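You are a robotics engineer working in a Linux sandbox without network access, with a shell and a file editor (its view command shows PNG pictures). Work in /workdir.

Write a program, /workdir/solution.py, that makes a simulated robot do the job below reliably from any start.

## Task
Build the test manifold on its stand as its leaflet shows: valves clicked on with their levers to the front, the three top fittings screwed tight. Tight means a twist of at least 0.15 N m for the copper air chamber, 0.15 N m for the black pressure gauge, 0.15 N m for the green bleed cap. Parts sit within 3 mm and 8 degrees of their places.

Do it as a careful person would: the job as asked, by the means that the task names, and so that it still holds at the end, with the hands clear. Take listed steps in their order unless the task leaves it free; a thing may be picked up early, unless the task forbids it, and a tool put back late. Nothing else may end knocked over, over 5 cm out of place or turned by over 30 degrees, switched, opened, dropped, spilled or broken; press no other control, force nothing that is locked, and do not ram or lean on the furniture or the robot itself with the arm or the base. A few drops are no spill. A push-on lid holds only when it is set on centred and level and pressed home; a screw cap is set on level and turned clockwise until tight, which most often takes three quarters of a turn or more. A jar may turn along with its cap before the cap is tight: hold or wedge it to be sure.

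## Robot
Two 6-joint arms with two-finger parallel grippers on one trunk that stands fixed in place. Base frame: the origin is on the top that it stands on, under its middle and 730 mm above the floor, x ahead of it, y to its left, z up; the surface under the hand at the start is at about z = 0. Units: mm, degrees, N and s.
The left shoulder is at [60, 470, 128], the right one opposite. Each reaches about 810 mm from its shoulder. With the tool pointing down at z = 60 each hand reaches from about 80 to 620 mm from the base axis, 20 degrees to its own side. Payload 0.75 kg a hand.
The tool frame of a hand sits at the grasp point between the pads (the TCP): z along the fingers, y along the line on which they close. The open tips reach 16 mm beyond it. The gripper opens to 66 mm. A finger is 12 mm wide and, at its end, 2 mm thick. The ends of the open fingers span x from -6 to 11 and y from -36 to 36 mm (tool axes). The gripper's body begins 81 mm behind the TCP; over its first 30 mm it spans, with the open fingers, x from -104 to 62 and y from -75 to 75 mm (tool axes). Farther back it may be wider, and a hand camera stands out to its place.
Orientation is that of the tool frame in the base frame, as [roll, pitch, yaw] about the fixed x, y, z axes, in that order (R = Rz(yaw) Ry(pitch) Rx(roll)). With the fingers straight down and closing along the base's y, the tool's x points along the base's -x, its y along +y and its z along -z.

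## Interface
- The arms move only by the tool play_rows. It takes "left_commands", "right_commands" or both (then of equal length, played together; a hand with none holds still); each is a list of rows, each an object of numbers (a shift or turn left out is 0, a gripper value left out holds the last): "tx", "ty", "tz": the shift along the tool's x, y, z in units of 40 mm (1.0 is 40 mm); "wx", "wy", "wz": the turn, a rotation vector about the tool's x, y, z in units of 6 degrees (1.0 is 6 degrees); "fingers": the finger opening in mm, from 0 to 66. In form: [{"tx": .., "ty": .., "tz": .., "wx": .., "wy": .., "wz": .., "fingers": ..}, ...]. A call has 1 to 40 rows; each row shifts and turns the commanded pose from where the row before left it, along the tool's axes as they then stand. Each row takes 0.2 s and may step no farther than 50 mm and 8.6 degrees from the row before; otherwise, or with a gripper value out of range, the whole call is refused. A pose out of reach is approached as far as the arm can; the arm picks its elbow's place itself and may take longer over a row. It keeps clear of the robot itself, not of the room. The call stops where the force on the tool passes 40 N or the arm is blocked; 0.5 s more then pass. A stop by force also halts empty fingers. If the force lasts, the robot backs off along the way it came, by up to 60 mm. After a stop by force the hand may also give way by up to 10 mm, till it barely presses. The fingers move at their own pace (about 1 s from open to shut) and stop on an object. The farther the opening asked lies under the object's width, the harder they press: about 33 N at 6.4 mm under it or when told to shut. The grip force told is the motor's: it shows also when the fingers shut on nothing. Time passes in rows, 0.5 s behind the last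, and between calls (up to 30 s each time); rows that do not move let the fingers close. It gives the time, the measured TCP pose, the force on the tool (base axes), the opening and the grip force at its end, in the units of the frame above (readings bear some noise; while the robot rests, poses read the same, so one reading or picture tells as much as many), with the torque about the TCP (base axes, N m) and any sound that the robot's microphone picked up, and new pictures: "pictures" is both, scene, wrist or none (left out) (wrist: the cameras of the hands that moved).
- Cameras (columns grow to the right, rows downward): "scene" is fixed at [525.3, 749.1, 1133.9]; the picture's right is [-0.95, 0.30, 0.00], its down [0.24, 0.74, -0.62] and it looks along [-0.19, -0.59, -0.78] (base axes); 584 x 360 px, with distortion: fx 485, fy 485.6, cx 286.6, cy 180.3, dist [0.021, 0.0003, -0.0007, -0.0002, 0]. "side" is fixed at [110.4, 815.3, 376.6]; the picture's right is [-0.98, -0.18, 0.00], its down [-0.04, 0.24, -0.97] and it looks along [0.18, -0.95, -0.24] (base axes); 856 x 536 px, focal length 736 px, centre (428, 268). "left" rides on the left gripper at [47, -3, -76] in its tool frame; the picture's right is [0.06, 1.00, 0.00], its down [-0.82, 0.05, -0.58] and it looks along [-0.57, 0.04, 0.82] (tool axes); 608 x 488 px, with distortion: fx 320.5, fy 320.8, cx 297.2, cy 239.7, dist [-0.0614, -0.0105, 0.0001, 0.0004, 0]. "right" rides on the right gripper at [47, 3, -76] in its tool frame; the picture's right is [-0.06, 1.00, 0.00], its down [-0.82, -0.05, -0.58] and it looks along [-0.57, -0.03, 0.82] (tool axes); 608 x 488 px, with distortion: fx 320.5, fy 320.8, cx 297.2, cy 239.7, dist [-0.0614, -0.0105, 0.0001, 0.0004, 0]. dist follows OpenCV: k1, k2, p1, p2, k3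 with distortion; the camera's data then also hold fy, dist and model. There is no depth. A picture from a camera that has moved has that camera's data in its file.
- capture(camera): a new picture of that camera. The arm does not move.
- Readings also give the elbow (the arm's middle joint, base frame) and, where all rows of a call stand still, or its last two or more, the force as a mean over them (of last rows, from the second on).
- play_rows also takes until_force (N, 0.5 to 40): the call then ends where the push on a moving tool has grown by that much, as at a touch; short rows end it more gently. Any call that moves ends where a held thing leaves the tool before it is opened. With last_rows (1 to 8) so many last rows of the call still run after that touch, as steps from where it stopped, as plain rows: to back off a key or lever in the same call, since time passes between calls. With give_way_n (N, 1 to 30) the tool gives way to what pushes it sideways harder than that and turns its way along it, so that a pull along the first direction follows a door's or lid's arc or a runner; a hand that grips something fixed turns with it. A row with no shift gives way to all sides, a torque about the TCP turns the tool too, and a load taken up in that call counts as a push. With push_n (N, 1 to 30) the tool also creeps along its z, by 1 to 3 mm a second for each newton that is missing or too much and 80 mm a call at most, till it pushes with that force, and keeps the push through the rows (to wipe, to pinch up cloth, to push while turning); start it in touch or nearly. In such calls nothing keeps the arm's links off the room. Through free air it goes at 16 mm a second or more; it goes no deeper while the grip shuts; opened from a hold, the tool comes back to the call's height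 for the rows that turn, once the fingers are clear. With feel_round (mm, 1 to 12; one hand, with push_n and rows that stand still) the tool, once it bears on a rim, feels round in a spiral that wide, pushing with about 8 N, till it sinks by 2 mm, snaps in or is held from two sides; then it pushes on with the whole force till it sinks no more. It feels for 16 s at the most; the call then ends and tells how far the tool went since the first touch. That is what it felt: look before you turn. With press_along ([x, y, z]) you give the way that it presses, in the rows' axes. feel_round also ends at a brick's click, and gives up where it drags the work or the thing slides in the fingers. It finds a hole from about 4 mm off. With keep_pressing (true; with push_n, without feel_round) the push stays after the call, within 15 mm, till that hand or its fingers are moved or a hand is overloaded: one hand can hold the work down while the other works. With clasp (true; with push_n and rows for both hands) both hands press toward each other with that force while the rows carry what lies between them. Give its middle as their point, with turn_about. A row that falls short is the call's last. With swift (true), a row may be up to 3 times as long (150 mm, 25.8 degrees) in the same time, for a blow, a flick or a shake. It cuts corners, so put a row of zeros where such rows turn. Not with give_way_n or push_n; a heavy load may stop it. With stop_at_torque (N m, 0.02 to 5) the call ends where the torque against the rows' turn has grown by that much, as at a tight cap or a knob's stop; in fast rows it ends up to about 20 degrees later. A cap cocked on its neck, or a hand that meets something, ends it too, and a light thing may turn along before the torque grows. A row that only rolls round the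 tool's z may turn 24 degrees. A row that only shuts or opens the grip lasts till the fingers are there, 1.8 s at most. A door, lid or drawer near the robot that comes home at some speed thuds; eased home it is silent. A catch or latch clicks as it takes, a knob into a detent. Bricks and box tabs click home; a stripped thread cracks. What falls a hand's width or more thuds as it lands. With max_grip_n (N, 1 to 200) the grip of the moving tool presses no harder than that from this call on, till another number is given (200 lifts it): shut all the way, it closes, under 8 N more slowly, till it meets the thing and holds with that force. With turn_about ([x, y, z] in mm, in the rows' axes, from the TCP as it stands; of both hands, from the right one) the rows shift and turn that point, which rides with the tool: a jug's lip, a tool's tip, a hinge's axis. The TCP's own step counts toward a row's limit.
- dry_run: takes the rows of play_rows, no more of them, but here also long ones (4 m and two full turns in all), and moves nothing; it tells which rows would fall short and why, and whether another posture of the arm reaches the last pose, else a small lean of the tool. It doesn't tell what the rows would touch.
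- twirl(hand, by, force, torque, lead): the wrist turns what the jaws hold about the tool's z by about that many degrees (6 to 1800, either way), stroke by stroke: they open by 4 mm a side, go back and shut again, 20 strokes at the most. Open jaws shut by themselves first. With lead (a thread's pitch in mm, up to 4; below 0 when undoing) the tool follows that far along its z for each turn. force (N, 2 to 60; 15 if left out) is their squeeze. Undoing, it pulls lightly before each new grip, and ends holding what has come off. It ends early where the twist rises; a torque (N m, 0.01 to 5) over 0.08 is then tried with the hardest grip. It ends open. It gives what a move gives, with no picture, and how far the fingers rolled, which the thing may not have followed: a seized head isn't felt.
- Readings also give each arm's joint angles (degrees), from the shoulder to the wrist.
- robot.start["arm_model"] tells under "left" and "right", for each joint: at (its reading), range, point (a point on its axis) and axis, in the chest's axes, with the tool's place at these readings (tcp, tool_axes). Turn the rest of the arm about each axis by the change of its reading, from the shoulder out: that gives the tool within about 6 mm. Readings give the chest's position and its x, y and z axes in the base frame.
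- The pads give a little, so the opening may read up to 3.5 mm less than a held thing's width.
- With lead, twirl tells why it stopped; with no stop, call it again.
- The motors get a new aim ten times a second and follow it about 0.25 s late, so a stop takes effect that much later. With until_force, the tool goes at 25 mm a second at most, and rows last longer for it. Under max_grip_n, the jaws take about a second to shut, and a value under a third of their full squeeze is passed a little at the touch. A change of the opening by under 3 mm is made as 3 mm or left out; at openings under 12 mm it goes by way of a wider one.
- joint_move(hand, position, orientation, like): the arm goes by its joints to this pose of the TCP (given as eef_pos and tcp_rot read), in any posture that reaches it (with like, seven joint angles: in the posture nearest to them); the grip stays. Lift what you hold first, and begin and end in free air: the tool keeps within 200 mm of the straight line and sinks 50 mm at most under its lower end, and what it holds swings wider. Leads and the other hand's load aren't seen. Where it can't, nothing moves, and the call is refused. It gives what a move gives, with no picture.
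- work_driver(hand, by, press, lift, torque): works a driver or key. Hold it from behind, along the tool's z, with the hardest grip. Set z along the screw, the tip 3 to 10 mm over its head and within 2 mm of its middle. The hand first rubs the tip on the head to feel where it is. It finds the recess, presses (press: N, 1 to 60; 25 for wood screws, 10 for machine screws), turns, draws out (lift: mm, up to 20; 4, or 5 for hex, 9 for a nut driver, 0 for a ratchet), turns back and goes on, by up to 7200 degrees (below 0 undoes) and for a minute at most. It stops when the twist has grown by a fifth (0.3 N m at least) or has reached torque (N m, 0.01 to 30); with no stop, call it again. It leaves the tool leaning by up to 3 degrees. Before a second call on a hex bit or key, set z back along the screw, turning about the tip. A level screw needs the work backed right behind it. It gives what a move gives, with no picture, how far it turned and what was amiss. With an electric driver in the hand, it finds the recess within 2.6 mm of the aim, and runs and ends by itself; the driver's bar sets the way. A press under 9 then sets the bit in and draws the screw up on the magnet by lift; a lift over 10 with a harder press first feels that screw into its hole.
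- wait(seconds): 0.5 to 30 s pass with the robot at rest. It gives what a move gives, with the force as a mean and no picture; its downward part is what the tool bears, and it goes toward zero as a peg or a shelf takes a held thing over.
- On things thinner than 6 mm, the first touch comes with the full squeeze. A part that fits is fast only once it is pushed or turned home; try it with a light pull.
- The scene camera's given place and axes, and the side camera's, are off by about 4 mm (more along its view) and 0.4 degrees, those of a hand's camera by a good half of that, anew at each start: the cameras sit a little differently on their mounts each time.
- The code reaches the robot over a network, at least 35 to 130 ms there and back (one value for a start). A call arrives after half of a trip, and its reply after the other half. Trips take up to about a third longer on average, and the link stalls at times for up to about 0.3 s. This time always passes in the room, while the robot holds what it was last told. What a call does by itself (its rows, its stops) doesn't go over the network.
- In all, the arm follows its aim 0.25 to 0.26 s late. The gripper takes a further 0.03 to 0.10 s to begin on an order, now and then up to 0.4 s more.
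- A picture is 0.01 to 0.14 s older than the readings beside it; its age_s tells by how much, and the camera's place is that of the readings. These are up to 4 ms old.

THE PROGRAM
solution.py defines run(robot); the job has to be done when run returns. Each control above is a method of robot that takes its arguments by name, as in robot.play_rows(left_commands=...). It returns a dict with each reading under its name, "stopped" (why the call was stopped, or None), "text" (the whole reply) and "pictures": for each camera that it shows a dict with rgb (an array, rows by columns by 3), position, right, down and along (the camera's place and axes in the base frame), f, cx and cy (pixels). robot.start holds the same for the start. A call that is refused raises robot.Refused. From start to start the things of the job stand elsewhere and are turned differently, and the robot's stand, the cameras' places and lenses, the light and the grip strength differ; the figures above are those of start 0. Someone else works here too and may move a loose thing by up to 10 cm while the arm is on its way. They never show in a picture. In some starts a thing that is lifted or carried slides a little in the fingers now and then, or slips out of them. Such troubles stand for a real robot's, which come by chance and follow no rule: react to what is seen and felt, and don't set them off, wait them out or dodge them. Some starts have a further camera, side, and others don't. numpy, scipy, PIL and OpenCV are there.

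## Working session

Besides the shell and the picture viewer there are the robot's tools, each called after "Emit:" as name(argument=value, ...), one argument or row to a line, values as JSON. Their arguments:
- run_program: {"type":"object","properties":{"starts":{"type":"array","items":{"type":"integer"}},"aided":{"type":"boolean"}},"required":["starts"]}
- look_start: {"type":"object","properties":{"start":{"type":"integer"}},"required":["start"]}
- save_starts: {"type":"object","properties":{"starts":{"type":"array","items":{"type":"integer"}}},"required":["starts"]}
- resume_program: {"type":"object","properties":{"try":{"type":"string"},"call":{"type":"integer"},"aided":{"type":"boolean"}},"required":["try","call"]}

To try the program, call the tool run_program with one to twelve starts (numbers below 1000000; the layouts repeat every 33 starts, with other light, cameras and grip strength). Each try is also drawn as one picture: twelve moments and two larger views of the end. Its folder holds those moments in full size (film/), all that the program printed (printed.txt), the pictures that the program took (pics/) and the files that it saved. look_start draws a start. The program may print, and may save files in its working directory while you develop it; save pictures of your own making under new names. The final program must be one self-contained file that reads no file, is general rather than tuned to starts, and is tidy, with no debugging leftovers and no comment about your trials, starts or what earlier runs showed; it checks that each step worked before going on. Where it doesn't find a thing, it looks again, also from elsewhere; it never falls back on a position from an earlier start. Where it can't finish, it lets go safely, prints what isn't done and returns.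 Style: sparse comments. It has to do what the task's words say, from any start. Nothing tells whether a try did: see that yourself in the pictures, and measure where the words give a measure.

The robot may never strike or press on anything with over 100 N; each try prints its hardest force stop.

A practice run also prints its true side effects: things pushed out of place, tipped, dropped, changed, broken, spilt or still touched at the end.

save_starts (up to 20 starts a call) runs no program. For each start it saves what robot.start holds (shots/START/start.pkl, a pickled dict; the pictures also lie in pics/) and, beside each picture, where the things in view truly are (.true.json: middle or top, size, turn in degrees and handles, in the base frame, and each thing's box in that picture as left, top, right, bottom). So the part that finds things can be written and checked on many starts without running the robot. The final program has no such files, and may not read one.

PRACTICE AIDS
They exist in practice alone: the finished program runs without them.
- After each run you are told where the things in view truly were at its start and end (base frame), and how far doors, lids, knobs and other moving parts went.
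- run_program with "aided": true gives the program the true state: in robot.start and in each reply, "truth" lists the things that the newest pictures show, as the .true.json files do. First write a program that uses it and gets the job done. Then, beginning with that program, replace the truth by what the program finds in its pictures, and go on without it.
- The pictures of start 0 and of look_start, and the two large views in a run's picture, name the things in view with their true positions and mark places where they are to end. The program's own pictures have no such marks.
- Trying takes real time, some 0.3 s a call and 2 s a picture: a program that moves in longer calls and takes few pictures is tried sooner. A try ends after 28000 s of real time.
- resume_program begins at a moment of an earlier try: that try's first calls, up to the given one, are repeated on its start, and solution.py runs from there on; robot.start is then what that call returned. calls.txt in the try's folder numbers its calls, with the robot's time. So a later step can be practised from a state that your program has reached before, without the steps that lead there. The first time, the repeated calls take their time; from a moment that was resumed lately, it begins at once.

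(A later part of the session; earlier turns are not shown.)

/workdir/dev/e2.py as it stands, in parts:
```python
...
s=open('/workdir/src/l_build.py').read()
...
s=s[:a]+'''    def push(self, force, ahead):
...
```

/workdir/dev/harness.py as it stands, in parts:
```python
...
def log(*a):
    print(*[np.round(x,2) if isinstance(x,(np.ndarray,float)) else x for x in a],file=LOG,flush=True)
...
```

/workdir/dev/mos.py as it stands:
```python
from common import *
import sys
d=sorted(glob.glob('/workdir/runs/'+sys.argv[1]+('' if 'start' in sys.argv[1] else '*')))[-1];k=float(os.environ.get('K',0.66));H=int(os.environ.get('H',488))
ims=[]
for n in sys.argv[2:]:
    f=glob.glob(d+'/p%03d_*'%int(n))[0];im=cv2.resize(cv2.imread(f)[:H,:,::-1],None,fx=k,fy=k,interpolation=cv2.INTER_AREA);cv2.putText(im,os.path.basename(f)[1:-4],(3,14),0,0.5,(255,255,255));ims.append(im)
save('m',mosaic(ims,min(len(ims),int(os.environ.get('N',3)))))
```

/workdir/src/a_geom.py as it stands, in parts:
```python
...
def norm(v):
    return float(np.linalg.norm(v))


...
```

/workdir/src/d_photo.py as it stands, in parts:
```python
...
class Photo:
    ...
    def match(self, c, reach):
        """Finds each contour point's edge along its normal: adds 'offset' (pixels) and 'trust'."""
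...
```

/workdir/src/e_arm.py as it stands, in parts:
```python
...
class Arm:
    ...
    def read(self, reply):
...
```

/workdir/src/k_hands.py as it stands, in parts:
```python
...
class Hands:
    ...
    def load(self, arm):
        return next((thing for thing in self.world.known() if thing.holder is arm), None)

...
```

```bash
cd /workdir; cat src/e_arm.py; cat src/i_room.py
```

```text
# ---------------------------------------------------------------- arms

FRICTION = vec(0.25, 0.17, 0.19, 0.06, 0.1, 0.27)
BINDING = vec(0, 0.085, 0.085, 0.05, 0.08, 0)
STIFFNESS = vec(1.25, 4.5, 4.5, 0.88, 1.15, 0.42)
DROOP = vec(0, 0.161, 0.133, 1.0, 0.25, 3.3)
ROW_KEYS = 'tx', 'ty', 'tz', 'wx', 'wy', 'wz'


class Trouble(Exception):
    """A step did not go as planned."""


class Cramped(Trouble):
    """No grasp does what is needed."""


def weight(side, q):
    """The torque with which each joint carries the arm."""
    T, axes, points = chain(side, q)
    links = ((0.8, (points[1] + points[2]) / 2, 2), (0.7, (points[2] + points[3]) / 2, 4),
             (0.8, apply(T, (-10, 0, -110)), 6))
    torque = np.zeros(6)
    for mass, middle, joints in links:
        torque[:joints] += (np.cross(middle - points, 0.00981 * mass * EZ) * axes).sum(1)[:joints]
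    return torque


def sag(side, q):
    return weight(side, q) * DROOP


class Arm:
    """One arm: its readings, its estimated errors and the aim that its motors have."""

    def __init__(self, robot, side):
        self.robot, self.side = robot, side
        self.offsets, self.base = np.zeros(6), np.zeros(3)
        self.mount, self.wobble = np.eye(4), np.zeros(6)
        self.read(robot.start)
        self.lag, self.wear, self.doubt, self.mate = np.zeros(6), np.ones(6), 9.0, None
        self.stopped, self.sounds = None, ''
        self.aim = self.q + sag(side, self.q)

    def read(self, reply):
        side = self.side
        R = Rotation.from_euler('xyz', reply[side + '_tcp_rot'], degrees=True).as_matrix()
        told = np.delete(reply[side + '_joint angles'], 2) * SENSE[side]
        q = inverse(side, frame(R, reply[side + '_eef_pos']), told)
        self.q = told if q is None or np.abs(q - told).max() > 1 else q
        self.gap, self.grip = reply[side + '_finger_gap'], reply[side + '_finger_force']
        self.force = np.array(reply.get(side + '_mean force', reply[side + '_ft_force']), float)
        self.torque = np.array(reply[side + '_ft_torque'], float)

    def pose_at(self, q):
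        T = shifted(forward(self.side, q + self.offsets), self.base)
        return frame(rotv(self.wobble[3:]) @ T[:3, :3], T[:3, 3] + self.wobble[:3])

    @property
    def pose(self):
        return self.pose_at(self.q)

    def joints_for(self, T, spare=0):
        """The readings at which the tool truly has this pose, or None."""
        T = frame(rotv(-self.wobble[3:]) @ T[:3, :3], T[:3, 3] - self.wobble[:3] - self.base)
        q = inverse(self.side, T)
        return None if q is None or slack(q - self.offsets) < spare else q - self.offsets

    def line(self, A, B, spare=0):
        """Joint angles along the straight way between two poses, or None."""
        far, turn = apart(A, B)
        path = [self.joints_for(between(A, B, s), spare) for s in np.linspace(0, 1, 2 + int(far / 14 + turn / 8))]
        return None if any(q is None for q in path) or np.abs(np.diff(path, axis=0)).max() > 40 else path

    def friction(self, q):
        """How far each joint trails its aim."""
        return self.wear * (FRICTION + BINDING * np.abs(weight(self.side, q)))

    def strain(self, q, force, point, torque=(0, 0, 0)):
        """How far the aim has to lie from q for the hand to press on a point with this force and torque."""
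        _, axes, points = chain(self.side, q + self.offsets)
        moment = np.cross(point - self.base - points, force) / 1000 + torque
        return (moment * axes).sum(1) / STIFFNESS

    def rows_to(self, aims, step):
        rows, last = [], self.aim
        for aim in aims:
            n = 1
            while True:
                poses = [forward(self.side, last + (aim - last) * s) for s in np.linspace(0, 1, n + 1)]
                steps = [inv(a) @ b for a, b in zip(poses, poses[1:])]
                values = [np.r_[D[:3, 3] / 40, logr(D[:3, :3]) / 6] for D in steps]
                excess = max(max(norm(v[:3]) * 40 / step, norm(v[3:]) * 6 / 8.3) for v in values)
                excess = max(excess, np.abs(aim - last).max() / n / 12)
                if excess <= 1:
                    break
                n = max(n + 1, int(n * excess))
            rows += [dict(zip(ROW_KEYS, map(float, v))) for v in values]
            last = aim
        return rows

    def send(self, aims, step=45, fingers=None, picture=False, **options):
        """Plays the aims; sets .stopped if the robot did not go through with them."""
        rows = self.rows_to(aims, step)
        if fingers is not None:
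            rows[0]['fingers'] = float(np.clip(fingers, 0, 66))
        for k in range(0, len(rows), 40):
            shown = 'wrist' if picture and k + 40 >= len(rows) else 'none'
            reply = self.robot.play_rows(**{self.side + '_commands': rows[k:k + 40]}, pictures=shown, **options)
            self.take(reply)
            if self.stopped:
                return reply
        self.aim = aims[-1]
        return reply

    def take(self, reply):
        self.read(reply)
        self.mate.read(reply)
        self.stopped = reply['stopped'] or 'out of reach' in reply['text']
        self.sounds += ''.join(line for line in reply['text'].splitlines() if 'heard' in line)
        trace('reply', self.side, reply)
        if self.stopped:
            self.aim, self.lag, self.doubt = self.q + sag(self.side, self.q), np.zeros(6), 2.0

    def aims_for(self, path):
        """Aims that make up for the arm's weight and friction along a path."""
        aims, last = [], self.q
        for q in path:
            self.lag = self.lag + (self.friction(q) * np.sign(q - last) - self.lag) * np.minimum(1, np.abs(q - last) / 0.12)
            aims.append(q + sag(self.side, q) + self.lag)
            last = q
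        return aims

    def play(self, path, **options):
        """Takes the joints through the path and then eases the aim, so that they don't creep on."""
        way, aims = path[-1] - self.q, self.aims_for(path)
        telling = np.sign(self.lag) * (np.abs(way) > 0.2) * (np.abs(way).max() < 8)
        self.send(aims + [aims[-1]] * 2 + [aims[-1] - self.lag], **options)
        self.lag = np.zeros(6)
        if not self.stopped:
            self.wear = np.clip(self.wear + 0.12 * telling * np.clip(path[-1] - self.q, -0.4, 0.4), 0.5, 1.6)
            trace('rest', self.side, way, path[-1] - self.q)
            self.doubt += 0.12 + (norm(way) / 16) ** 2
            self.doubt /= 1 + self.doubt
            self.aim = self.aim + self.doubt * (self.q - path[-1])

    def fingers(self, opening, **options):
        return self.send([self.aim] * 2, fingers=opening, **options)

    def wait_for_fingers(self):
        for _ in range(6):
            before = self.gap
            self.send([self.aim] * 4)
            if abs(self.gap - before) < 0.7:
                break

    def ease(self):
        """Takes all push off the tool."""
        self.send([self.q + sag(self.side, self.q)] * 3, step=8)
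        self.lag, self.doubt = np.zeros(6), self.doubt + 0.2

# ---------------------------------------------------------------- keeping clear

FINGER_BLOCKS = [FINGER, corners((-25, 24), (3, 26), (-75, -46))]


def hand_beads():
    """Balls that cover a hand: their middles, their radii and how they move with the opening."""
    fine, coarse = skin(FINGER, 3.5), np.vstack([skin(block, 9) for block in FINGER_BLOCKS])
    finger = np.vstack([FINGER, fine[fine[:, 2] > -14], coarse[coarse[:, 2] <= -14]])
    body = np.vstack([skin(corners(*block), 16) for block in HAND_BLOCKS])
    wrist = np.outer(np.arange(-230, -139, 22), EZ)
    radius = np.clip(-finger[:, 2] / 20, 0, 3)
    return (np.vstack([finger, finger * (1, -1, 1), body, wrist]),
            np.r_[radius, radius, [5] * len(body), [44] * len(wrist)],
            np.repeat([0.5, -0.5, 0], [len(finger), len(finger), len(body) + len(wrist)]))


BEADS, BEAD_RADII, BEAD_SLIDE = hand_beads()
FINGER_SOLIDS = {k: solid([block * (1, k, 1) for block in FINGER_BLOCKS]) for k in (1, -1)}
LINK = Shape().rod(-40, 340, 42, HIDDEN).done()
LINK_MARKS = np.linspace(0, 1, 9)[:, None]


def hand_points(gap):
    return BEADS + np.outer(BEAD_SLIDE * gap, EY)


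def hand_solids(T, gap):
    return [(HAND_SCREEN, T)] + [(shape, T @ frame(None, k * gap / 2 * EY)) for k, shape in FINGER_SOLIDS.items()]


def arm_solids(arm, q, gap):
    joints = chain(arm.side, q + arm.offsets)[2][1:4] + arm.base
    links = [(LINK, frame(rotv(swing(EZ, b - a)), a)) for a, b in zip(joints, joints[1:])]
    return hand_solids(arm.pose_at(q), gap) + links


class Room:
    """What one arm has to keep clear of."""

    def __init__(self, world, arm, without=(), beside=None):
        self.arm, mate = arm, arm.mate
        things = [t for t in world.known() if t not in without and t.holder is not arm]
        self.solids = [(t.kind.shape, t.pose) for t in things] + world.boards + world.obstacles
        self.solids += arm_solids(mate, mate.q, mate.gap) if beside is None else beside
        self.load = next((apply(t.local, t.kind.skin) for t in world.known() if t.holder is arm and t not in without),
                         np.zeros((0, 3)))

    def gaps(self, path, gap, limit=30.0):
        arm, hand = self.arm, np.vstack([hand_points(gap), self.load])
        radii = np.r_[BEAD_RADII, np.zeros(len(self.load)), [45] * 13]
        X = []
        for q in path:
            shoulder, elbow, wrist = chain(arm.side, q + arm.offsets)[2][1:4] + arm.base
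            X.append(np.vstack([apply(arm.pose_at(q), hand), elbow + LINK_MARKS * (wrist - elbow),
                                elbow + LINK_MARKS[:4] * (shoulder - elbow)]))
        X = np.array(X)
        return np.minimum(clearance(self.solids, X, radii, limit), (X[..., 2] - radii).min(1))

    def passable(self, a, b, gap, ends, margin):
        """Whether a straight joint move keeps the margin, which may shrink to that of the way's two ends."""
        n = 1 + int(np.abs((b - a) * (9, 9, 7, 4, 4, 2)).sum() / 22)
        path = a + np.outer(np.arange(1, n + 1) / n, b - a)
        tools = np.array([forward(self.arm.side, q)[:3, 3] for q in path])
        need = np.min([np.full(n, margin)] + [own + 0.1 * np.linalg.norm(tools - at, axis=1) for at, own in ends], 0) - 1
        order = np.argsort(np.arange(n) * 0.618034 % 1)
        return all((self.gaps(path[i], gap, margin + 1) >= need[i]).all() for i in np.split(order, [3, 9, 20, 40]) if len(i))

    def lifted(self, q, far):
        """A posture near q, most often higher and nearer to the shoulder."""
        arm = self.arm
        T = arm.pose_at(q)
        way = RNG.normal(0, 0.5, 3) + 0.8 * EZ - 0.3 * T[:3, 2] + 0.3 * unit(SHOULDER[arm.side] - T[:3, 3])
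        found = arm.joints_for(shifted(T, way * RNG.uniform(0.3, 1) * far), 2)
        return found if found is not None and np.abs(found - q).max() < 70 else q - RNG.uniform(0, far / 8) * EYE6[1]

    def route(self, goal, gap):
        """Stops for a free way from where the arm is to the goal, or None."""
        start = self.arm.q
        ends = [(forward(self.arm.side, q)[:3, 3], own) for q, own in zip((start, goal), self.gaps([start, goal], gap))]
        for margin, tries in ((22, 70), (12, 120), (7, 200)):
            def free(a, b):
                return self.passable(a, b, gap, ends, margin)

            if free(start, goal):
                return [goal]
            trees = [[start]], [[goal]]
            for k in range(tries):
                own, other = trees[k % 2], trees[1 - k % 2]
                stem = own[RNG.integers(len(own)) if k % 4 > 1 else 0]
                q = self.lifted(stem[-1], min(70 + 4 * k, RNG.uniform(80, 260)))
                if slack(q) > 0 and free(stem[-1], q):
                    own.append(stem + [q])
                    for limb in other[:1] + sorted(other[1:], key=lambda limb: limb[-1][1])[:3]:
                        if free(q, limb[-1]):
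                            stops = (own[-1] + limb[::-1])[::1 - 2 * (k % 2)]
                            for j in range(len(stops) - 2, 0, -1):
                                if free(stops[j - 1], stops[j + 1]):
                                    del stops[j]
                            return stops[1:]
        return None
```

```bash
cd /workdir; sed -n 378,436p runs/032_start17/log.txt | cut -c1-170; cd dev; H=400 K=0.8 N=3 python mos.py 032_start17 69 83 84 85 86 87
```

```text
  onward 0.06 None [ -0.96  -0.11 -24.81] [-0.25 -0.    0.97]
checkpoint hover 465 882.2 real 1690 cpu 126
  peck (0, 0)
  photo 79 load call 469 pipe2 0.91/63/1.1 pipe3 0.89/54/1.7 red 0.89/57/1.5 yellow 0.81/120/1.7 blue 0.83/103/0.2 sleeve1 0.97/53/1.0 sleeve2* 0.88/47/1.4
    vs sleeve 2 [0.3 0.4 0.5] 
  photo 80 load call 470 stand 0.70/147/1.7 pipe2 0.95/29/0.6 pipe3 0.88/19/1.4 red 0.92/107/0.5 yellow 0.91/123/0.8 blue 0.89/81/0.7 sleeve2* 0.84/113/1.3
    vs sleeve 2 [ 0.6  1.3 -1.6] 
  push 0.0 90.67 [ 0.62 -2.53] [0.01 0.  ] [1.19 0.57 0.87] 
  push 0.0 88.68 [-0.08 -1.71] [0.01 0.  ] [0.32 0.   1.11] 
  push 0.0 85.87 [ 0.3 -0.6] [0. 0.] [ 0.2  -0.07  0.93] 
  push 0.0 84.57 [ 0.11 -0.38] [0. 0.] [ 0.36 -0.23  1.15] 
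  push 0.0 82.67 [-0.09  0.54] [0. 0.] [0.18 0.   1.26] 
  push 0.0 78.96 [-1.22 -0.93] [-0.   -0.01] [-1.01 -1.58  1.45] 
  push 0.0 79.18 [1.14 1.9 ] [0.01 0.01] [0.18 0.1  7.41] T
  push 0.0 79.18 [1.14 1.99] [0.01 0.01] [0.22 0.9  7.29] T
  push 0.7 78.67 [-0.7   1.44] [0. 0.] [0.67 0.1  7.13] T
  push 1.4 78.67 [-0.54  1.61] [0. 0.] [0.81 1.07 8.26] T
  peck (0, 0)
  push 0.0 81.35 [-0.6 -0.2] [-0.01 -0.01] [1.2  1.17 1.29] 
  push 0.0 78.66 [0.13 1.07] [-0. -0.] [1.63 2.24 4.25] T
  push 0.0 78.67 [0.35 1.4 ] [0. 0.] [1.52 1.72 6.43] T
  push 0.7 78.47 [-0.08  0.87] [0. 0.] [1.37 1.58 6.77] T
  push 1.4 78.37 [-0.44  0.4 ] [0. 0.] [0.68 0.83 6.32] T
  peck (0, 0)
  photo 81 load call 490 pipe2 0.90/62/0.3 pipe3 0.86/54/0.9 red 0.88/57/1.3 yellow 0.84/120/1.3 blue 0.86/106/0.3 sleeve1 1.00/54/0.2 sleeve2* 0.94/63/1.3
    vs sleeve 2 [0.3 0.3 0.3] 
  photo 82 load call 491 stand 0.75/158/1.3 pipe2 0.97/29/0.7 pipe3 0.61/16/0.7 red 0.94/111/1.0 yellow 0.93/121/0.8 blue 0.87/88/0.7 sleeve2* 0.83/113/1.4
    vs sleeve 2 [ 0.5  1.1 -1.7] 
  push 0.0 91.25 [-0.77 -0.68] [0.01 0.01] [ 0.23 -0.13  1.18] 
  push 0.0 88.16 [-0.16  0.15] [0.01 0.01] [0.03 0.17 0.95] 
  push 0.0 85.24 [-0.78  0.58] [-0.  0.] [-0.14  0.13  1.07] 
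  push 0.0 83.44 [ 0.39 -0.31] [-0. -0.] [-0.02  0.02  0.94] 
  push 0.0 80.84 [ 0.24 -0.65] [-0. -0.] [0.24 0.22 1.63] 
  push 0.0 78.75 [0.91 0.13] [-0. -0.] [0.29 0.28 3.2 ] T
  push 0.0 78.65 [1.95 1.1 ] [0. 0.] [1.02 1.28 7.66] T
  push 0.7 78.05 [1.56 0.6 ] [0. 0.] [1.46 1.12 8.1 ] T
  push 1.4 77.45 [0.21 1.02] [-0.    0.01] [0.7  0.92 7.56] T
  peck (0, 0)
  push 0.0 82.64 [-0.23 -1.04] [-0. -0.] [0.66 0.82 1.31] 
  push 0.0 81.14 [ 0.08 -0.83] [-0. -0.] [0.76 0.49 1.27] 
  push 0.0 79.84 [ 0.35 -0.45] [-0. -0.] [0.56 0.63 1.15] 
  push 0.0 77.54 [ 0.16 -0.64] [-0. -0.] [0.35 0.54 0.89] 
  push 0.0 76.95 [0.8  1.73] [0.   0.01] [1.34 1.36 6.11] T
  push 0.0 76.95 [0.96 2.09] [0.   0.01] [0.78 0.69 6.15] T
  push 0.7 76.36 [0.99 2.12] [0.01 0.01] [1.6  0.84 7.8 ] T
  push 0 71.96 [1.07 2.52] [0.01 0.01] [0.79 0.56 6.93] T
  push 0 71.76 [0.97 2.52] [0.01 0.01] [0.55 0.8  6.95] T
  push 0 71.76 [0.87 2.52] [0.01 0.01] [0.75 0.39 7.02] T
  photo 83 load call 513 pipe2 0.93/62/0.5 pipe3 0.93/39/0.9 red 0.87/55/1.2 yellow 0.86/118/0.8 blue 0.84/106/0.9 sleeve1 1.00/54/0.3 sleeve2* 0.93/76/1.8
    vs sleeve 2 [-0.1  0.4  0.4] 
  photo 84 load call 514 stand 0.72/166/1.1 pipe2 0.94/23/0.6 pipe3 0.17/17/1.0 red 0.93/106/0.8 yellow 0.88/125/0.9 blue 0.85/90/0.9 sleeve2* 0.76/102/1.8
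    vs sleeve 2 [ 1.6  2.4 -3.7] 
  entered 76.34 [1.11 3.97]
  push 0 66.16 [2.4  2.66] [0.01 0.01] [1.04 1.19 8.04] T
  push 0 53.94 [0.95 1.51] [0.   0.01] [-0.17 -0.12  4.79] T
  push 0 43.65 [1.52 1.93] [0.01 0.01] [-0.01  0.16  5.69] T
  reply right 951.3 stopped in row 5 (right hand): the held thing left the tool; the commanded pose is now the measured one
TROUBLE Trouble('the right arm was stopped: stopped in row 5 (right hand): the held thing left the tool; the commanded pose is now the measured one') call 519 ['install',
checkpoint trouble 519 952.7 real 1825 cpu 129
```

View /workdir/v/m.png

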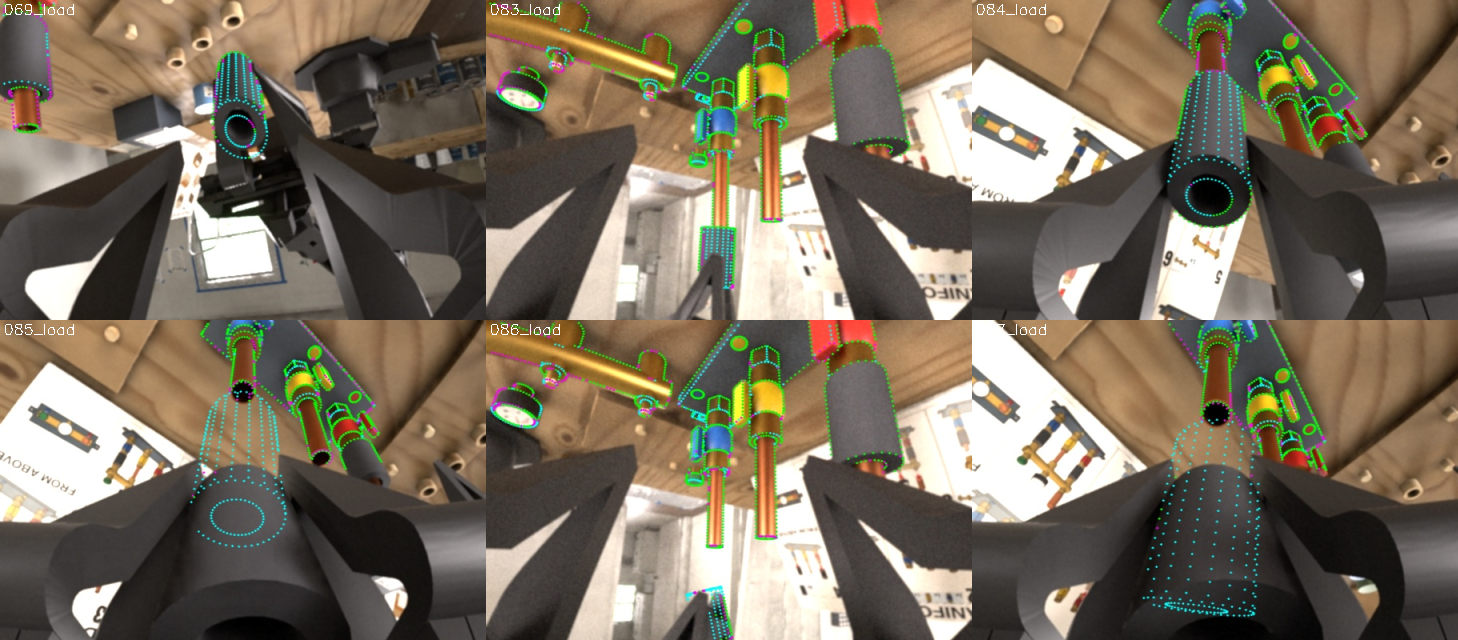

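```bash
cd /workdir; cat > dev/a7.py <<'E'
import sys,glob,re,pickle,gzip,numpy as np
from scipy.spatial.transform import Rotation as Ro
np.set_printoptions(suppress=True,precision=1)
for run in sys.argv[1:]:
  for d in sorted(glob.glob(f'/workdir/runs/{run}_start*')):
    L=open(d+'/log.txt').read().split('\n')
    try: calls={c[0]:c for c in pickle.load(open(d+'/calls.pkl','rb'))}
    except: continue
    name=None;rows=[];i=0
    for i,l in enumerate(L):
        m=re.match(r'  grip (.+?) [\d.]+ ([\d.]+) ([\d.]+)',l)
        if m: name,gap=m.group(1),float(m.group(2))
        m=re.match(r'checkpoint hover (\d+)',l)
        if m and name and name.startswith('sleeve'):
            c=calls[int(m.group(1))];side=[k for k in c[2] if 'commands' in k][0].split('_')[0]
            R=Ro.from_euler('xyz',c[3][side+'_tcp_rot'],degrees=True).as_matrix()
            y=R[:2,1]/np.linalg.norm(R[:2,1]);x=np.array([y[1],-y[0]])
            st=pickle.load(gzip.open(glob.glob(d+'/ck_hover_%s.pkl'%m.group(1))[0]))
            out=[];off=None;pushes=[];aft=[]
            def flush(ok):
                if not pushes: return
                near=[p for p in pushes if p[0]<80.5]
                p=near[0] if near else pushes[-1]
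                e=p[1]+off
                out.append('%s(%.1f,%.1f)'%('OK' if ok else 'x',e@x,e@y))
            ent=False
            for l2 in L[i+1:]:
                if l2.startswith(('checkpoint','TROUBLE')): break
                m=re.match(r'  peck \((?:np.float64\()?([-\d.e]+)\)?, (?:np.float64\()?([-\d.e]+)',l2)
                if m:
                    flush(False);pushes=[];off=np.array([float(m.group(1)),float(m.group(2))]);ent=False
                m=re.match(r'  push \S+ (\S+) \[(.+?)\] \[(.+?)\] \[(.+?)\]',l2)
                if m:
                    (aft if ent else pushes).append((float(m.group(1)),np.array(m.group(2).split(),float),float(m.group(4).split()[2])))
                if 'entered' in l2: ent=True;aft=[];out.append('E%.0f'%float(l2.split()[1]))
            flush(True)
            print(d[-7:],name[-1],side[0],'gap',gap,'lean %.0f'%np.degrees(np.arccos(-R[2,2])),*out,'| F0 %.1f'%pushes[0][2],[round(p[2],1) for p in pushes[-3:]+aft])
E
python dev/a7.py 031 032
```

```text
start11 e r gap 33.6 lean 16 E68 OK(-1.5,-1.1) | F0 1.9 [1.1, 0.6, 1.3, 1.0, 0.8, 6.6, 5.3]
start11 e r gap 33.6 lean 14 x(0.6,0.2) x(0.8,-0.5) E70 OK(1.7,0.6) | F0 1.2 [1.1, 1.0, 1.8, -1.0, 1.1, 1.3, 1.3, 1.3, 2.9, 4.2, 5.8, 7.5, 7.1]
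start15 e r gap 33.6 lean 15 x(-0.0,-0.1) E67 OK(1.0,0.6) | F0 2.3 [2.3, 1.5, 1.2, 0.1, 1.0, 0.5, 1.5, 1.3, 5.3, 4.1]
start15 e r gap 33.6 lean 13 x(1.2,0.1) E67 OK(-0.1,0.8) | F0 1.5 [1.5, 1.5, 0.9, 1.1, 1.3, 1.5, 1.1, 1.4, 3.1, 5.9, 8.7, 7.5]
start16 e r gap 33.6 lean 14 E59 OK(1.1,0.2) | F0 -1.8 [2.0, 2.3, 1.9, 1.5, 1.2, 6.5, 7.4, 6.0]
start16 e r gap 33.6 lean 15 x(1.5,-0.6) E70 OK(-0.8,-0.6) | F0 1.5 [4.3, 1.4, 1.2, -1.1, 1.0, 1.1, 1.4, 1.5, 3.4, 6.3, 5.4]
start17 e r gap 33.6 lean 11 E67 OK(-0.9,-0.2) | F0 2.2 [1.6, 1.8, 1.5, 1.5, 1.1, 0.8, 0.8, 4.3, 5.4, 6.9, 5.1, 6.0]
start17 e r gap 33.6 lean 14 x(-1.5,0.3) x(0.9,0.6) x(0.7,-0.6) E76 OK(-0.1,-0.6) | F0 1.3 [6.9, 7.0, 7.0, 8.0, 4.8, 5.7]Traceback (most recent call last):
  File "/workdir/dev/a7.py", line 37, in <module>
    print(d[-7:],name[-1],side[0],'gap',gap,'lean %.0f'%np.degrees(np.arccos(-R[2,2])),*out,'| F0 %.1f'%pushes[0][2],[round(p[2],1) for p in pushes[-3:]+aft])
                                                                                                        ~~~~~~^^^
IndexError: list index out of range
```

```bash
cd /workdir; sed -i 's/r.  grip (.+?) \[\\d.\]+ (\[\\d.\]+) (\[\\d.\]+)./r"  grip (.+) [\\d.]+ ([\\d.]+) ([\\d.]+)$"/; s/            print(d\[-7:\]/            if pushes: print(d[-7:]/' dev/a7.py; python dev/a7.py 032; python dev/a7.py 028 029 030 2>&1 | cut -c1-200
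```

```text
start11 1 r gap 26.7 lean 16 E68 OK(-1.5,-1.1) | F0 1.9 [1.1, 0.6, 1.3, 1.0, 0.8, 6.6, 5.3]
start11 2 r gap 26.2 lean 14 x(0.6,0.2) x(0.8,-0.5) E70 OK(1.7,0.6) | F0 1.2 [1.1, 1.0, 1.8, -1.0, 1.1, 1.3, 1.3, 1.3, 2.9, 4.2, 5.8, 7.5, 7.1]
start15 1 r gap 28.1 lean 15 x(-0.0,-0.1) E67 OK(1.0,0.6) | F0 2.3 [2.3, 1.5, 1.2, 0.1, 1.0, 0.5, 1.5, 1.3, 5.3, 4.1]
start15 2 r gap 25.2 lean 13 x(1.2,0.1) E67 OK(-0.1,0.8) | F0 1.5 [1.5, 1.5, 0.9, 1.1, 1.3, 1.5, 1.1, 1.4, 3.1, 5.9, 8.7, 7.5]
start16 2 r gap 27.3 lean 14 E59 OK(1.1,0.2) | F0 -1.8 [2.0, 2.3, 1.9, 1.5, 1.2, 6.5, 7.4, 6.0]
start16 1 r gap 25.7 lean 15 x(1.5,-0.6) E70 OK(-0.8,-0.6) | F0 1.5 [4.3, 1.4, 1.2, -1.1, 1.0, 1.1, 1.4, 1.5, 3.4, 6.3, 5.4]
start17 1 r gap 25.4 lean 11 E67 OK(-0.9,-0.2) | F0 2.2 [1.6, 1.8, 1.5, 1.5, 1.1, 0.8, 0.8, 4.3, 5.4, 6.9, 5.1, 6.0]
start17 2 r gap 24.2 lean 14 x(-1.5,0.3) x(0.9,0.6) x(0.7,-0.6) E76 OK(-0.1,-0.6) | F0 1.3 [6.9, 7.0, 7.0, 8.0, 4.8, 5.7]
start17 2 r gap 24.2 lean 29 E72 OK(0.3,-0.8) | F0 -1.1 [2.3, 2.6, 2.0, 2.9, 7.2]
start18 2 r gap 25.9 lean 14 x(1.0,-0.8) x(-0.1,0.7) x(-0.4,1.1) x(0.7,-1.3) E67 OK(3.0,-0.1) | F0 0.9 [0.1, 1.1, 1.5, 0.8, 0.5, 1.0, 3.4, 7.6, 9.5]
start18 1 r gap 25.1 lean 57 x(-0.2,1.3) x(-0.5,-0.5) x(0.5,0.1) x(-0.9,-0.7) x(1.0,1.9) x(-0.3,1.1) x(-0.2,0.7) x(0.7,-1.9) E69 OK(0.9,-0.1) | F0 1.4 [0.9, 0.9, 1.4, 0.5, 0.9, 1.2, 1.1, 1.3, 3.2, 4.7, 8.1]
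start20 1 r gap 25.8 lean 15 E68 OK(0.2,-0.2) | F0 1.7 [1.9, 1.7, 2.0, 0.6, 1.3, 1.0, 0.9, 1.0, 0.8, 5.6, 8.0]
start20 2 r gap 26.7 lean 16 x(1.3,-1.0) E72 OK(0.9,0.7) | F0 1.3 [6.0, 3.6, 0.5, -1.3, 0.9, 1.1, 0.9, 1.1, 6.7, 9.8, 9.9]
start21 1 r gap 28.6 lean 12 x(1.5,-0.8) x(0.5,0.4) E80 x(1.5,0.4) x(-0.3,1.2) x(1.5,0.7) x(0.4,-0.5) x(1.0,3.1) E68 OK(-2.3,-1.0) | F0 1.4 [1.4, 1.7, 1.1, 1.1, 0.8, 1.1, 1.2, 1.2, 1.3, 3.4, 7.0]
start21 2 r gap 29.9 lean 13 E67 OK(0.9,-0.5) | F0 -0.7 [1.6, 0.5, 1.4, 1.3, 1.6, 0.9, 1.3, 1.5, 1.3, 7.1, 7.2, 7.6, 8.0]
start25 1 r gap 28.1 lean 13 E66 OK(0.4,-0.8) | F0 -1.6 [1.7, 0.9, 2.2, 1.5, 1.2, 1.1, 5.7, 6.8, 7.1]
start25 2 r gap 27.4 lean 49 E79 x(1.4,0.7) E68 OK(-0.5,-0.4) | F0 1.3 [1.6, 1.5, 1.5, 1.7, 1.5, 1.3, 1.7, 1.4, 1.8, 3.3, 8.0]
start29 1 r gap 26.2 lean 16 E69 OK(-0.0,-0.2) | F0 2.5 [2.0, 2.4, 2.1, 0.0, 1.2, 1.5, 1.1, 1.3, 1.5, 0.9, 0.9, 7.8, 9.2, 9.4, 6.5]
start29 2 r gap 28.5 lean 33 E67 OK(0.8,-0.2) | F0 1.1 [2.0, 1.5, 1.4, 1.7, 1.3, 1.4, 1.3, 1.3, 1.5, 1.4, 3.9, 9.2]
start30 2 r gap 26.2 lean 3 x(-0.1,0.7) E67 OK(1.4,-0.2) | F0 1.7 [1.7, 1.6, 1.4, 0.8, 0.4, 0.9, 5.1, 6.2, 9.4]
start30 1 r gap 26.4 lean 17 E71 OK(0.2,-0.0) | F0 1.1 [6.2, 3.4, 1.6, -1.4, 1.4, 1.3, 1.1, 1.1, 1.4, 3.8, 5.9]
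start32 1 r gap 26.5 lean 29 E63 OK(0.2,-0.3) | F0 -1.7 [3.4, 0.8, 2.1, -1.0, 1.4, 1.3, 7.2, 8.5, 5.5]
start32 2 r gap 30.5 lean 14 E68 OK(1.3,0.3) | F0 0.6 [1.7, 1.1, 1.2, -0.1, 1.3, 0.8, 0.9, 1.1, 0.9, 5.5, 9.1]
_start5 1 r gap 25.8 lean 61 x(-0.7,-0.6) E70 OK(0.6,0.3) | F0 1.4 [1.3, 1.3, 1.3, -0.4, 1.5, 1.2, 1.1, 1.0, 3.1, 4.2, 7.5]
_start5 2 r gap 27.0 lean 12 x(1.0,-0.0) E70 OK(0.4,0.1) | F0 1.4 [1.3, 1.4, 1.1, -1.3, 1.8, 1.1, 1.5, 1.4, 3.1, 5.9, 9.2]
Traceback (most recent call last):
  File "/workdir/dev/a7.py", line 15, in <module>
    c=calls[int(m.group(1))];side=[k for k in c[2] if 'commands' in k][0].split('_')[0]
                                  ~~~~~~~~~~~~~~~~~~~~~~~~~~~~~~~~~~~~^^^
IndexError: list index out of range
```

```bash
cd /workdir; grep -n -E '^(TROUBLE|CRASH|STOPPED|END|lost|checkpoint s)|pick|spot|error|onward|grip|gone|best' runs/032_start32/log.txt | awk '/step6/{f=1} f' | cut -c1-170 | head -60; echo; grep -n -E '^(TROUBLE|CRASH|STOPPED|END|lost|checkpoint s)|pick|spot|error|onward|grip|gone|best|photo|vs|entered|peck' runs/032_start15/log.txt | awk '/step8/{f=1} f' | cut -c1-170 | head -70
```

```text
279:checkpoint step6 367 706.0 real 1314 cpu 112
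280:  pick sleeve 1 0.21 left (16.8, -15, 165, 0)
282:  gone chamber
283:TROUBLE Trouble('things have moved') call 370 ['install', 'set_on', 'fetch', 'take']
285:  best chamber 0.85/0.93 [ 483.26 -444.08   14.52] [ 0.25 -0.97  0.  ]
289:  pick sleeve 1 0.21 left (16.8, -15, 165, 0)
291:  gone chamber
292:TROUBLE Trouble('things have moved') call 382 ['install', 'set_on', 'fetch', 'take']
294:  best chamber 0.86/0.97 [ 483.29 -444.3    14.01] [ 0.25 -0.97  0.02]
298:  pick sleeve 1 0.21 left (16.8, -15, 165, 0)
300:  gone chamber
301:TROUBLE Trouble('things have moved') call 394 ['install', 'set_on', 'fetch', 'take']
303:  best chamber 0.88/0.92 [ 483.15 -443.97   14.43] [ 0.25 -0.97  0.  ]
307:  pick sleeve 1 0.21 left (16.8, -15, 165, 0)
309:  gone chamber
310:TROUBLE Trouble('things have moved') call 406 ['install', 'set_on', 'fetch', 'take']
312:  best chamber 0.84/0.94 [ 483.19 -444.3    14.26] [ 0.24 -0.97  0.01]
316:  pick sleeve 1 0.21 left (16.8, -15, 165, 0)
318:  gone chamber
319:TROUBLE Trouble('things have moved') call 418 ['install', 'set_on', 'fetch', 'take']
321:  best chamber 0.86/0.94 [ 483.29 -444.11   14.48] [ 0.25 -0.97 -0.01]
325:  pick sleeve 1 0.49 right (16.8, -15, 150, 0)
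327:  grip sleeve 1 33.6 26.5 3.3
330:  onward 0.23 None [ -0.18  -0.03 -24.8 ] [-0.5   0.01  0.87]
360:  error sleeve 1 1.6 -0.55 0.59
361:checkpoint step7 466 935.4 real 1601 cpu 126
362:  pick sleeve 2 0.12 right (16.8, 15, -15, 0)
364:  grip sleeve 2 33.6 30.5 2.2
367:  onward 0.06 None [-1.41  0.04 25.18] [ 0.25 -0.01 -0.97]
397:  error sleeve 2 1.09 0.71 0.39
398:checkpoint step8 508 1010.4 real 1718 cpu 130
403:  error red 0.16 -0.14 0.63
404:  error yellow 0.65 -0.07 0.89
405:  error blue 0.27 -0.0 0.34
406:  error pipe 1 1.17 -0.14 0.57
407:  error pipe 2 1.38 0.11 0.46
408:  error pipe 3 0.38 0.05 0.28
409:  error sleeve 1 1.47 -0.03 0.39
410:  error sleeve 2 1.27 -0.04 0.08
411:  pick header 0.0 right (12.8, 0, -90, 0, 0)
413:  grip header 25.6 26.5 33.2
416:  onward 0.01 None [ 1.52 -0.14  9.65] [ 0.04  0.01 -1.  ]
475:  error header 2.23 2.38 1.28
476:checkpoint step9 583 1124.0 real 1937 cpu 134
482:  error red 0.17 -0.17 0.64
483:  error yellow 0.55 -0.01 0.84
484:  error blue 0.22 0.03 0.27
485:  error pipe 1 0.0 -0.0 0.0
486:  error pipe 2 0.51 -0.0 0.33
487:  error pipe 3 0.0 0.0 0.0
488:  error sleeve 1 0.58 0.09 0.49
489:  error sleeve 2 0.51 -0.02 0.13
490:  error header 0.76 -0.14 0.32
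491:  pick cap 0.15 right (15.1, 10, 0, 0)
493:  grip cap 30.2 28.2 33.3
496:  onward 0.15 None [ 2.06 -0.02 18.66] [ 0.02  0.   -1.  ]
604:TROUBLE Trouble('the cap is not fast') call 719 ['install']
607:  grip cap 30.2 28.2 32.9
715:TROUBLE Trouble('the cap is not fast') call 843 ['install']
718:  grip cap 30.2 28.5 33.0

373:checkpoint step8 462 901.1 real 1730 cpu 120
374:  photo 72 review call 468 yellow 0.87/129/1.9 blue 0.89/83/0.6 pipe2 0.85/28/1.2 pipe1 0.92/63/0.9 pipe3 0.93/36/0.4 sleeve1 0.91/60/0.5 sleeve2 0.83/64/0.6
375:  photo 73 review call 468 yellow 0.91/93/1.2 blue 0.97/86/0.6 pipe2* 0.90/33/0.8 pipe1 0.92/64/0.8 pipe3 0.86/29/1.4 sleeve1 0.91/46/0.6 sleeve2 0.97/62/0.7
378:  error red 0.46 0.06 1.49
379:  error yellow 0.28 0.02 1.82
380:  error blue 0.35 0.16 1.29
381:  error pipe 2 2.03 1.25 0.73
382:  error pipe 1 0.59 0.08 0.44
383:  error pipe 3 0.27 -0.03 0.04
384:  error sleeve 1 0.53 0.12 0.44
385:  error sleeve 2 0.35 0.13 0.05
386:  pick header 0.0 right (12.8, 0, -90, 0, 0)
387:  photo 74 sight call 471 header* 0.85/135/1.9
388:  grip header 25.6 26.7 32.8
390:TROUBLE Trouble('the header slipped out') call 479 ['install', 'set_on', 'fetch', 'retreat', 'slide', 'check']
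392:  best header 0.75/0.89 [ 486.05 -354.77   23.54] [-0.58  0.8  -0.16]
393:  photo 75 search call 487 stand 0.54/118/1.2 header 0.78/187/1.0 header 0.81/202/1.2 header 0.69/164/0.6
394:  photo 76 search call 487
395:  photo 77 search call 487
396:  pick header 2.5 right (13.1, -23, 105, 0, 18)
397:  photo 78 sight call 489 header* 0.71/238/0.3
398:  grip header 26.2 26.7 33.5
399:  photo 79 load call 496 header 0.63/139/0.2
400:    vs header [-1.6 -1.8  0.9] 
401:  onward 2.27 (12.8, 0, -120, 0, 0) [  0.1   -6.58 -26.5 ] [-0.01  0.97  0.26]
402:  photo 80 load call 499 header 0.82/137/0.6
403:    vs header [ 1.3  0.8 -0.8] 
404:  photo 81 load call 501 header 0.59/126/1.0
405:    vs header [ 1.3  1.  -0.8] 
406:  photo 82 load call 503 header 0.49/119/0.8
407:    vs header [ 0.3  1.3 -0. ] 
408:  grip header 25.6 26.8 33.2
409:  photo 83 load call 512 header 0.84/223/1.6
410:    vs header [ 1.2  1.  -0.4] 
411:  photo 84 load call 513 header 0.43/104/0.8
412:    vs header [ 1.2  1.1 -0.5] 
413:  onward 1.16 None [-1.08 -0.55 10.84] [ 0.5   0.02 -0.87]
415:  peck (0, 0)
416:  photo 85 load call 518 header 0.38/105/1.1
417:    vs header [ 1.6 -0.2 -0.5] 
418:  photo 86 load call 519 header 0.43/105/1.0
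419:    vs header [ 1.7 -0.2 -0.3] 
420:TROUBLE Trouble('the header is not seen in the hand') call 519 ['install', 'set_on', 'enter']
422:  photo 87 load call 523 header 0.43/105/0.9
423:    vs header [ 2.   0.4 -0.3] 
424:  onward 1.16 None [-1.08 -0.55 10.84] [ 0.5   0.02 -0.87]
426:  peck (0, 0)
427:  photo 88 load call 527 header 0.46/105/0.8
428:    vs header [ 1.4  1.5 -1.5] 
449:  peck (0, 0)
454:  photo 89 load call 554 header* 0.29/98/0.6
455:    vs header [ 0.9  1.  -1.2] 
456:  entered 9.78 [-0.1  -3.46]
461:  photo 90 sight call 562 header* 0.51/110/1.1
462:  error header 3.63 10.45 7.11
463:  photo 91 sight call 564 pipe1 0.91/33/2.0 red 0.94/86/0.7 yellow 0.94/105/0.8 blue 0.98/66/0.7 sleeve1 1.00/47/1.4 sleeve2 1.00/30/0.8 header 0.81/188/1.8
464:  error header 5.06 9.58 6.8
465:TROUBLE Trouble('the header is not in its place') call 564 ['install', 'inspect']
467:  error header 5.06 9.58 6.8
468:  photo 92 sight call 569 header 0.82/128/1.5
469:  grip header 25.6 26.7 32.3
474:  photo 93 sight call 583 header 0.81/130/2.1
475:  error header 4.71 11.75 2.44
476:  photo 94 sight call 585 pipe1 0.73/31/1.6 red 0.93/68/1.1 yellow 0.92/108/1.6 blue 0.90/94/0.4 sleeve1 0.93/31/0.3 sleeve2 0.91/53/1.5 header* 0.93/170/1.1
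477:  error header 6.17 9.83 6.36
478:TROUBLE Trouble('the header is not in its place') call 585 ['install', 'inspect']
480:  pick header 0.51 right (13.1, -23, 0, 0, 11)
481:  photo 95 sight call 589 stand 0.75/63/1.0 red 0.98/45/0.6 yellow 0.82/56/1.8 sleeve1 0.97/22/0.8 header 0.83/130/1.3
482:  grip header 26.2 26.3 33.0
483:  photo 96 load call 595 header 0.49/107/2.3
```

```bash
cd /workdir; sed -n 281p runs/032_start32/log.txt; sed -n 386,391p runs/032_start15/log.txt | cut -c1-250; sed -n 428,460p runs/032_start15/log.txt | cut -c1-150; cd dev; n=$(sed -n 281p ../runs/032_start32/log.txt | awk '{print $2}'); H=400 K=0.8 N=3 python mos.py 032_start32 $n; cp ../v/m.png ../v/m1.png; H=400 K=0.8 N=3 python mos.py 032_start15 74 75 85 86 89 91; python - <<'E'
import cv2,numpy as np
a=cv2.imread('/workdir/v/m1.png');b=cv2.imread('/workdir/v/m.png')
w=b.shape[1];a=cv2.copyMakeBorder(a,0,0,0,max(0,w-a.shape[1]),0)[:,:w]
cv2.imwrite('/workdir/v/m.png',np.vstack([a,b]))
E
```

```text
  photo 47 sight call 370 stand 0.72/119/1.2 pipe3 1.00/39/0.9 blue 0.82/95/0.9 sleeve1 0.92/72/0.5
  pick header 0.0 right (12.8, 0, -90, 0, 0)
  photo 74 sight call 471 header* 0.85/135/1.9
  grip header 25.6 26.7 32.8
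  reply right 940.1 stopped in row 11 (right hand): the held thing left the tool; the commanded pose is now the measured one
TROUBLE Trouble('the header slipped out') call 479 ['install', 'set_on', 'fetch', 'retreat', 'slide', 'check']
checkpoint trouble 479 941.6 real 1782 cpu 124
    vs header [ 1.4  1.5 -1.5] 
  push 0.0 23.47 [-2.44 -0.39] [-0. -0.] [ 3.5  -7.15 -2.  ] 
  push 0.0 22.51 [-1.01  0.46] [-0.  0.] [ 3.88 -8.51 -1.65] 
  push 0.0 22.01 [-1.    0.46] [-0.  0.] [ 4.15 -8.43 -1.63] 
  push 0.0 21.01 [-1.09  0.36] [-0.  0.] [ 3.86 -8.38 -1.44] 
  push 0.0 21.41 [-1.    0.36] [-0.  0.] [ 1.87 -4.34 -3.43] 
  push 0.0 21.92 [-1.45  2.07] [ 0. -0.] [ 0.01 -1.2  -5.06] 
  push 0.0 26.63 [-0.73  1.48] [-0.  0.] [-2.19  3.41 -6.51] 
  push 0.0 28.45 [-0.13  2.29] [-0.    0.01] [-2.32  3.84 -6.79] 
  push 0.0 28.64 [0.03 2.29] [-0.    0.01] [-0.83  1.39 -5.22] 
  push 0.0 29.04 [0.81 1.45] [-0.    0.01] [-0.84  0.87 -4.56] 
  push 0.0 29.35 [1.37 0.16] [-0.01  0.02] [ 2.04 -3.07 -2.15] 
  push 0.0 25.95 [ 1.73 -0.26] [-0.01  0.02] [ 2.   -4.04 -2.34] 
  push 0.0 24.52 [1.55 1.13] [-0.    0.01] [ 0.03 -0.62 -4.15] 
  push 0.0 24.63 [1.55 1.12] [-0.    0.01] [-1.57  2.47 -5.62] 
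  push 0.0 24.69 [1.7 1.2] [-0.01  0.01] [-1.16  2.9  -5.64] 
  push 0.0 27.71 [1.38 1.43] [-0.01  0.01] [-2.73  5.73 -6.97] 
  push 0.0 25.4 [ 2.08 -0.01] [-0.01  0.01] [ 1.42 -1.87 -2.51] 
  push 0.0 25.32 [0.1  1.16] [-0.  0.] [-2.9   6.18 -6.67] 
  push 0.0 25.42 [0.2  1.06] [-0.  0.] [-3.3   6.63 -7.18] 
  push 0.0 25.62 [0.1  1.06] [-0.  0.] [-3.43  6.68 -7.32] 
  peck (0, 0)
  push 0.0 16.11 [-0.14 -2.87] [ 0.01 -0.  ] [ 3.28 -6.52  0.27] T
  push 0 9.77 [-0.02 -3.39] [-0.    0.01] [ 3.1  -7.31  2.82] T
  push 0 9.76 [ 0.16 -3.66] [-0.    0.01] [ 3.37 -6.63  3.12] T
  push 0 9.76 [ 0.06 -3.56] [-0.    0.01] [ 2.96 -6.71  2.58] T
  photo 89 load call 554 header* 0.29/98/0.6
    vs header [ 0.9  1.  -1.2] 
  entered 9.78 [-0.1  -3.46]
  push 0 9.35 [-0.42 -4.33] [-0.    0.02] [ 2.29 -4.38  3.13] T
  push 4 9.24 [-0.72 -4.42] [-0.    0.02] [ 1.74 -4.73  6.7 ] T
  push 8 9.14 [-0.85 -4.43] [-0.01  0.02] [ 2.54 -5.14 10.34] T
  push 12 9.13 [-1.08 -4.33] [-0.01  0.02] [ 2.13 -5.75 13.  ] T
```

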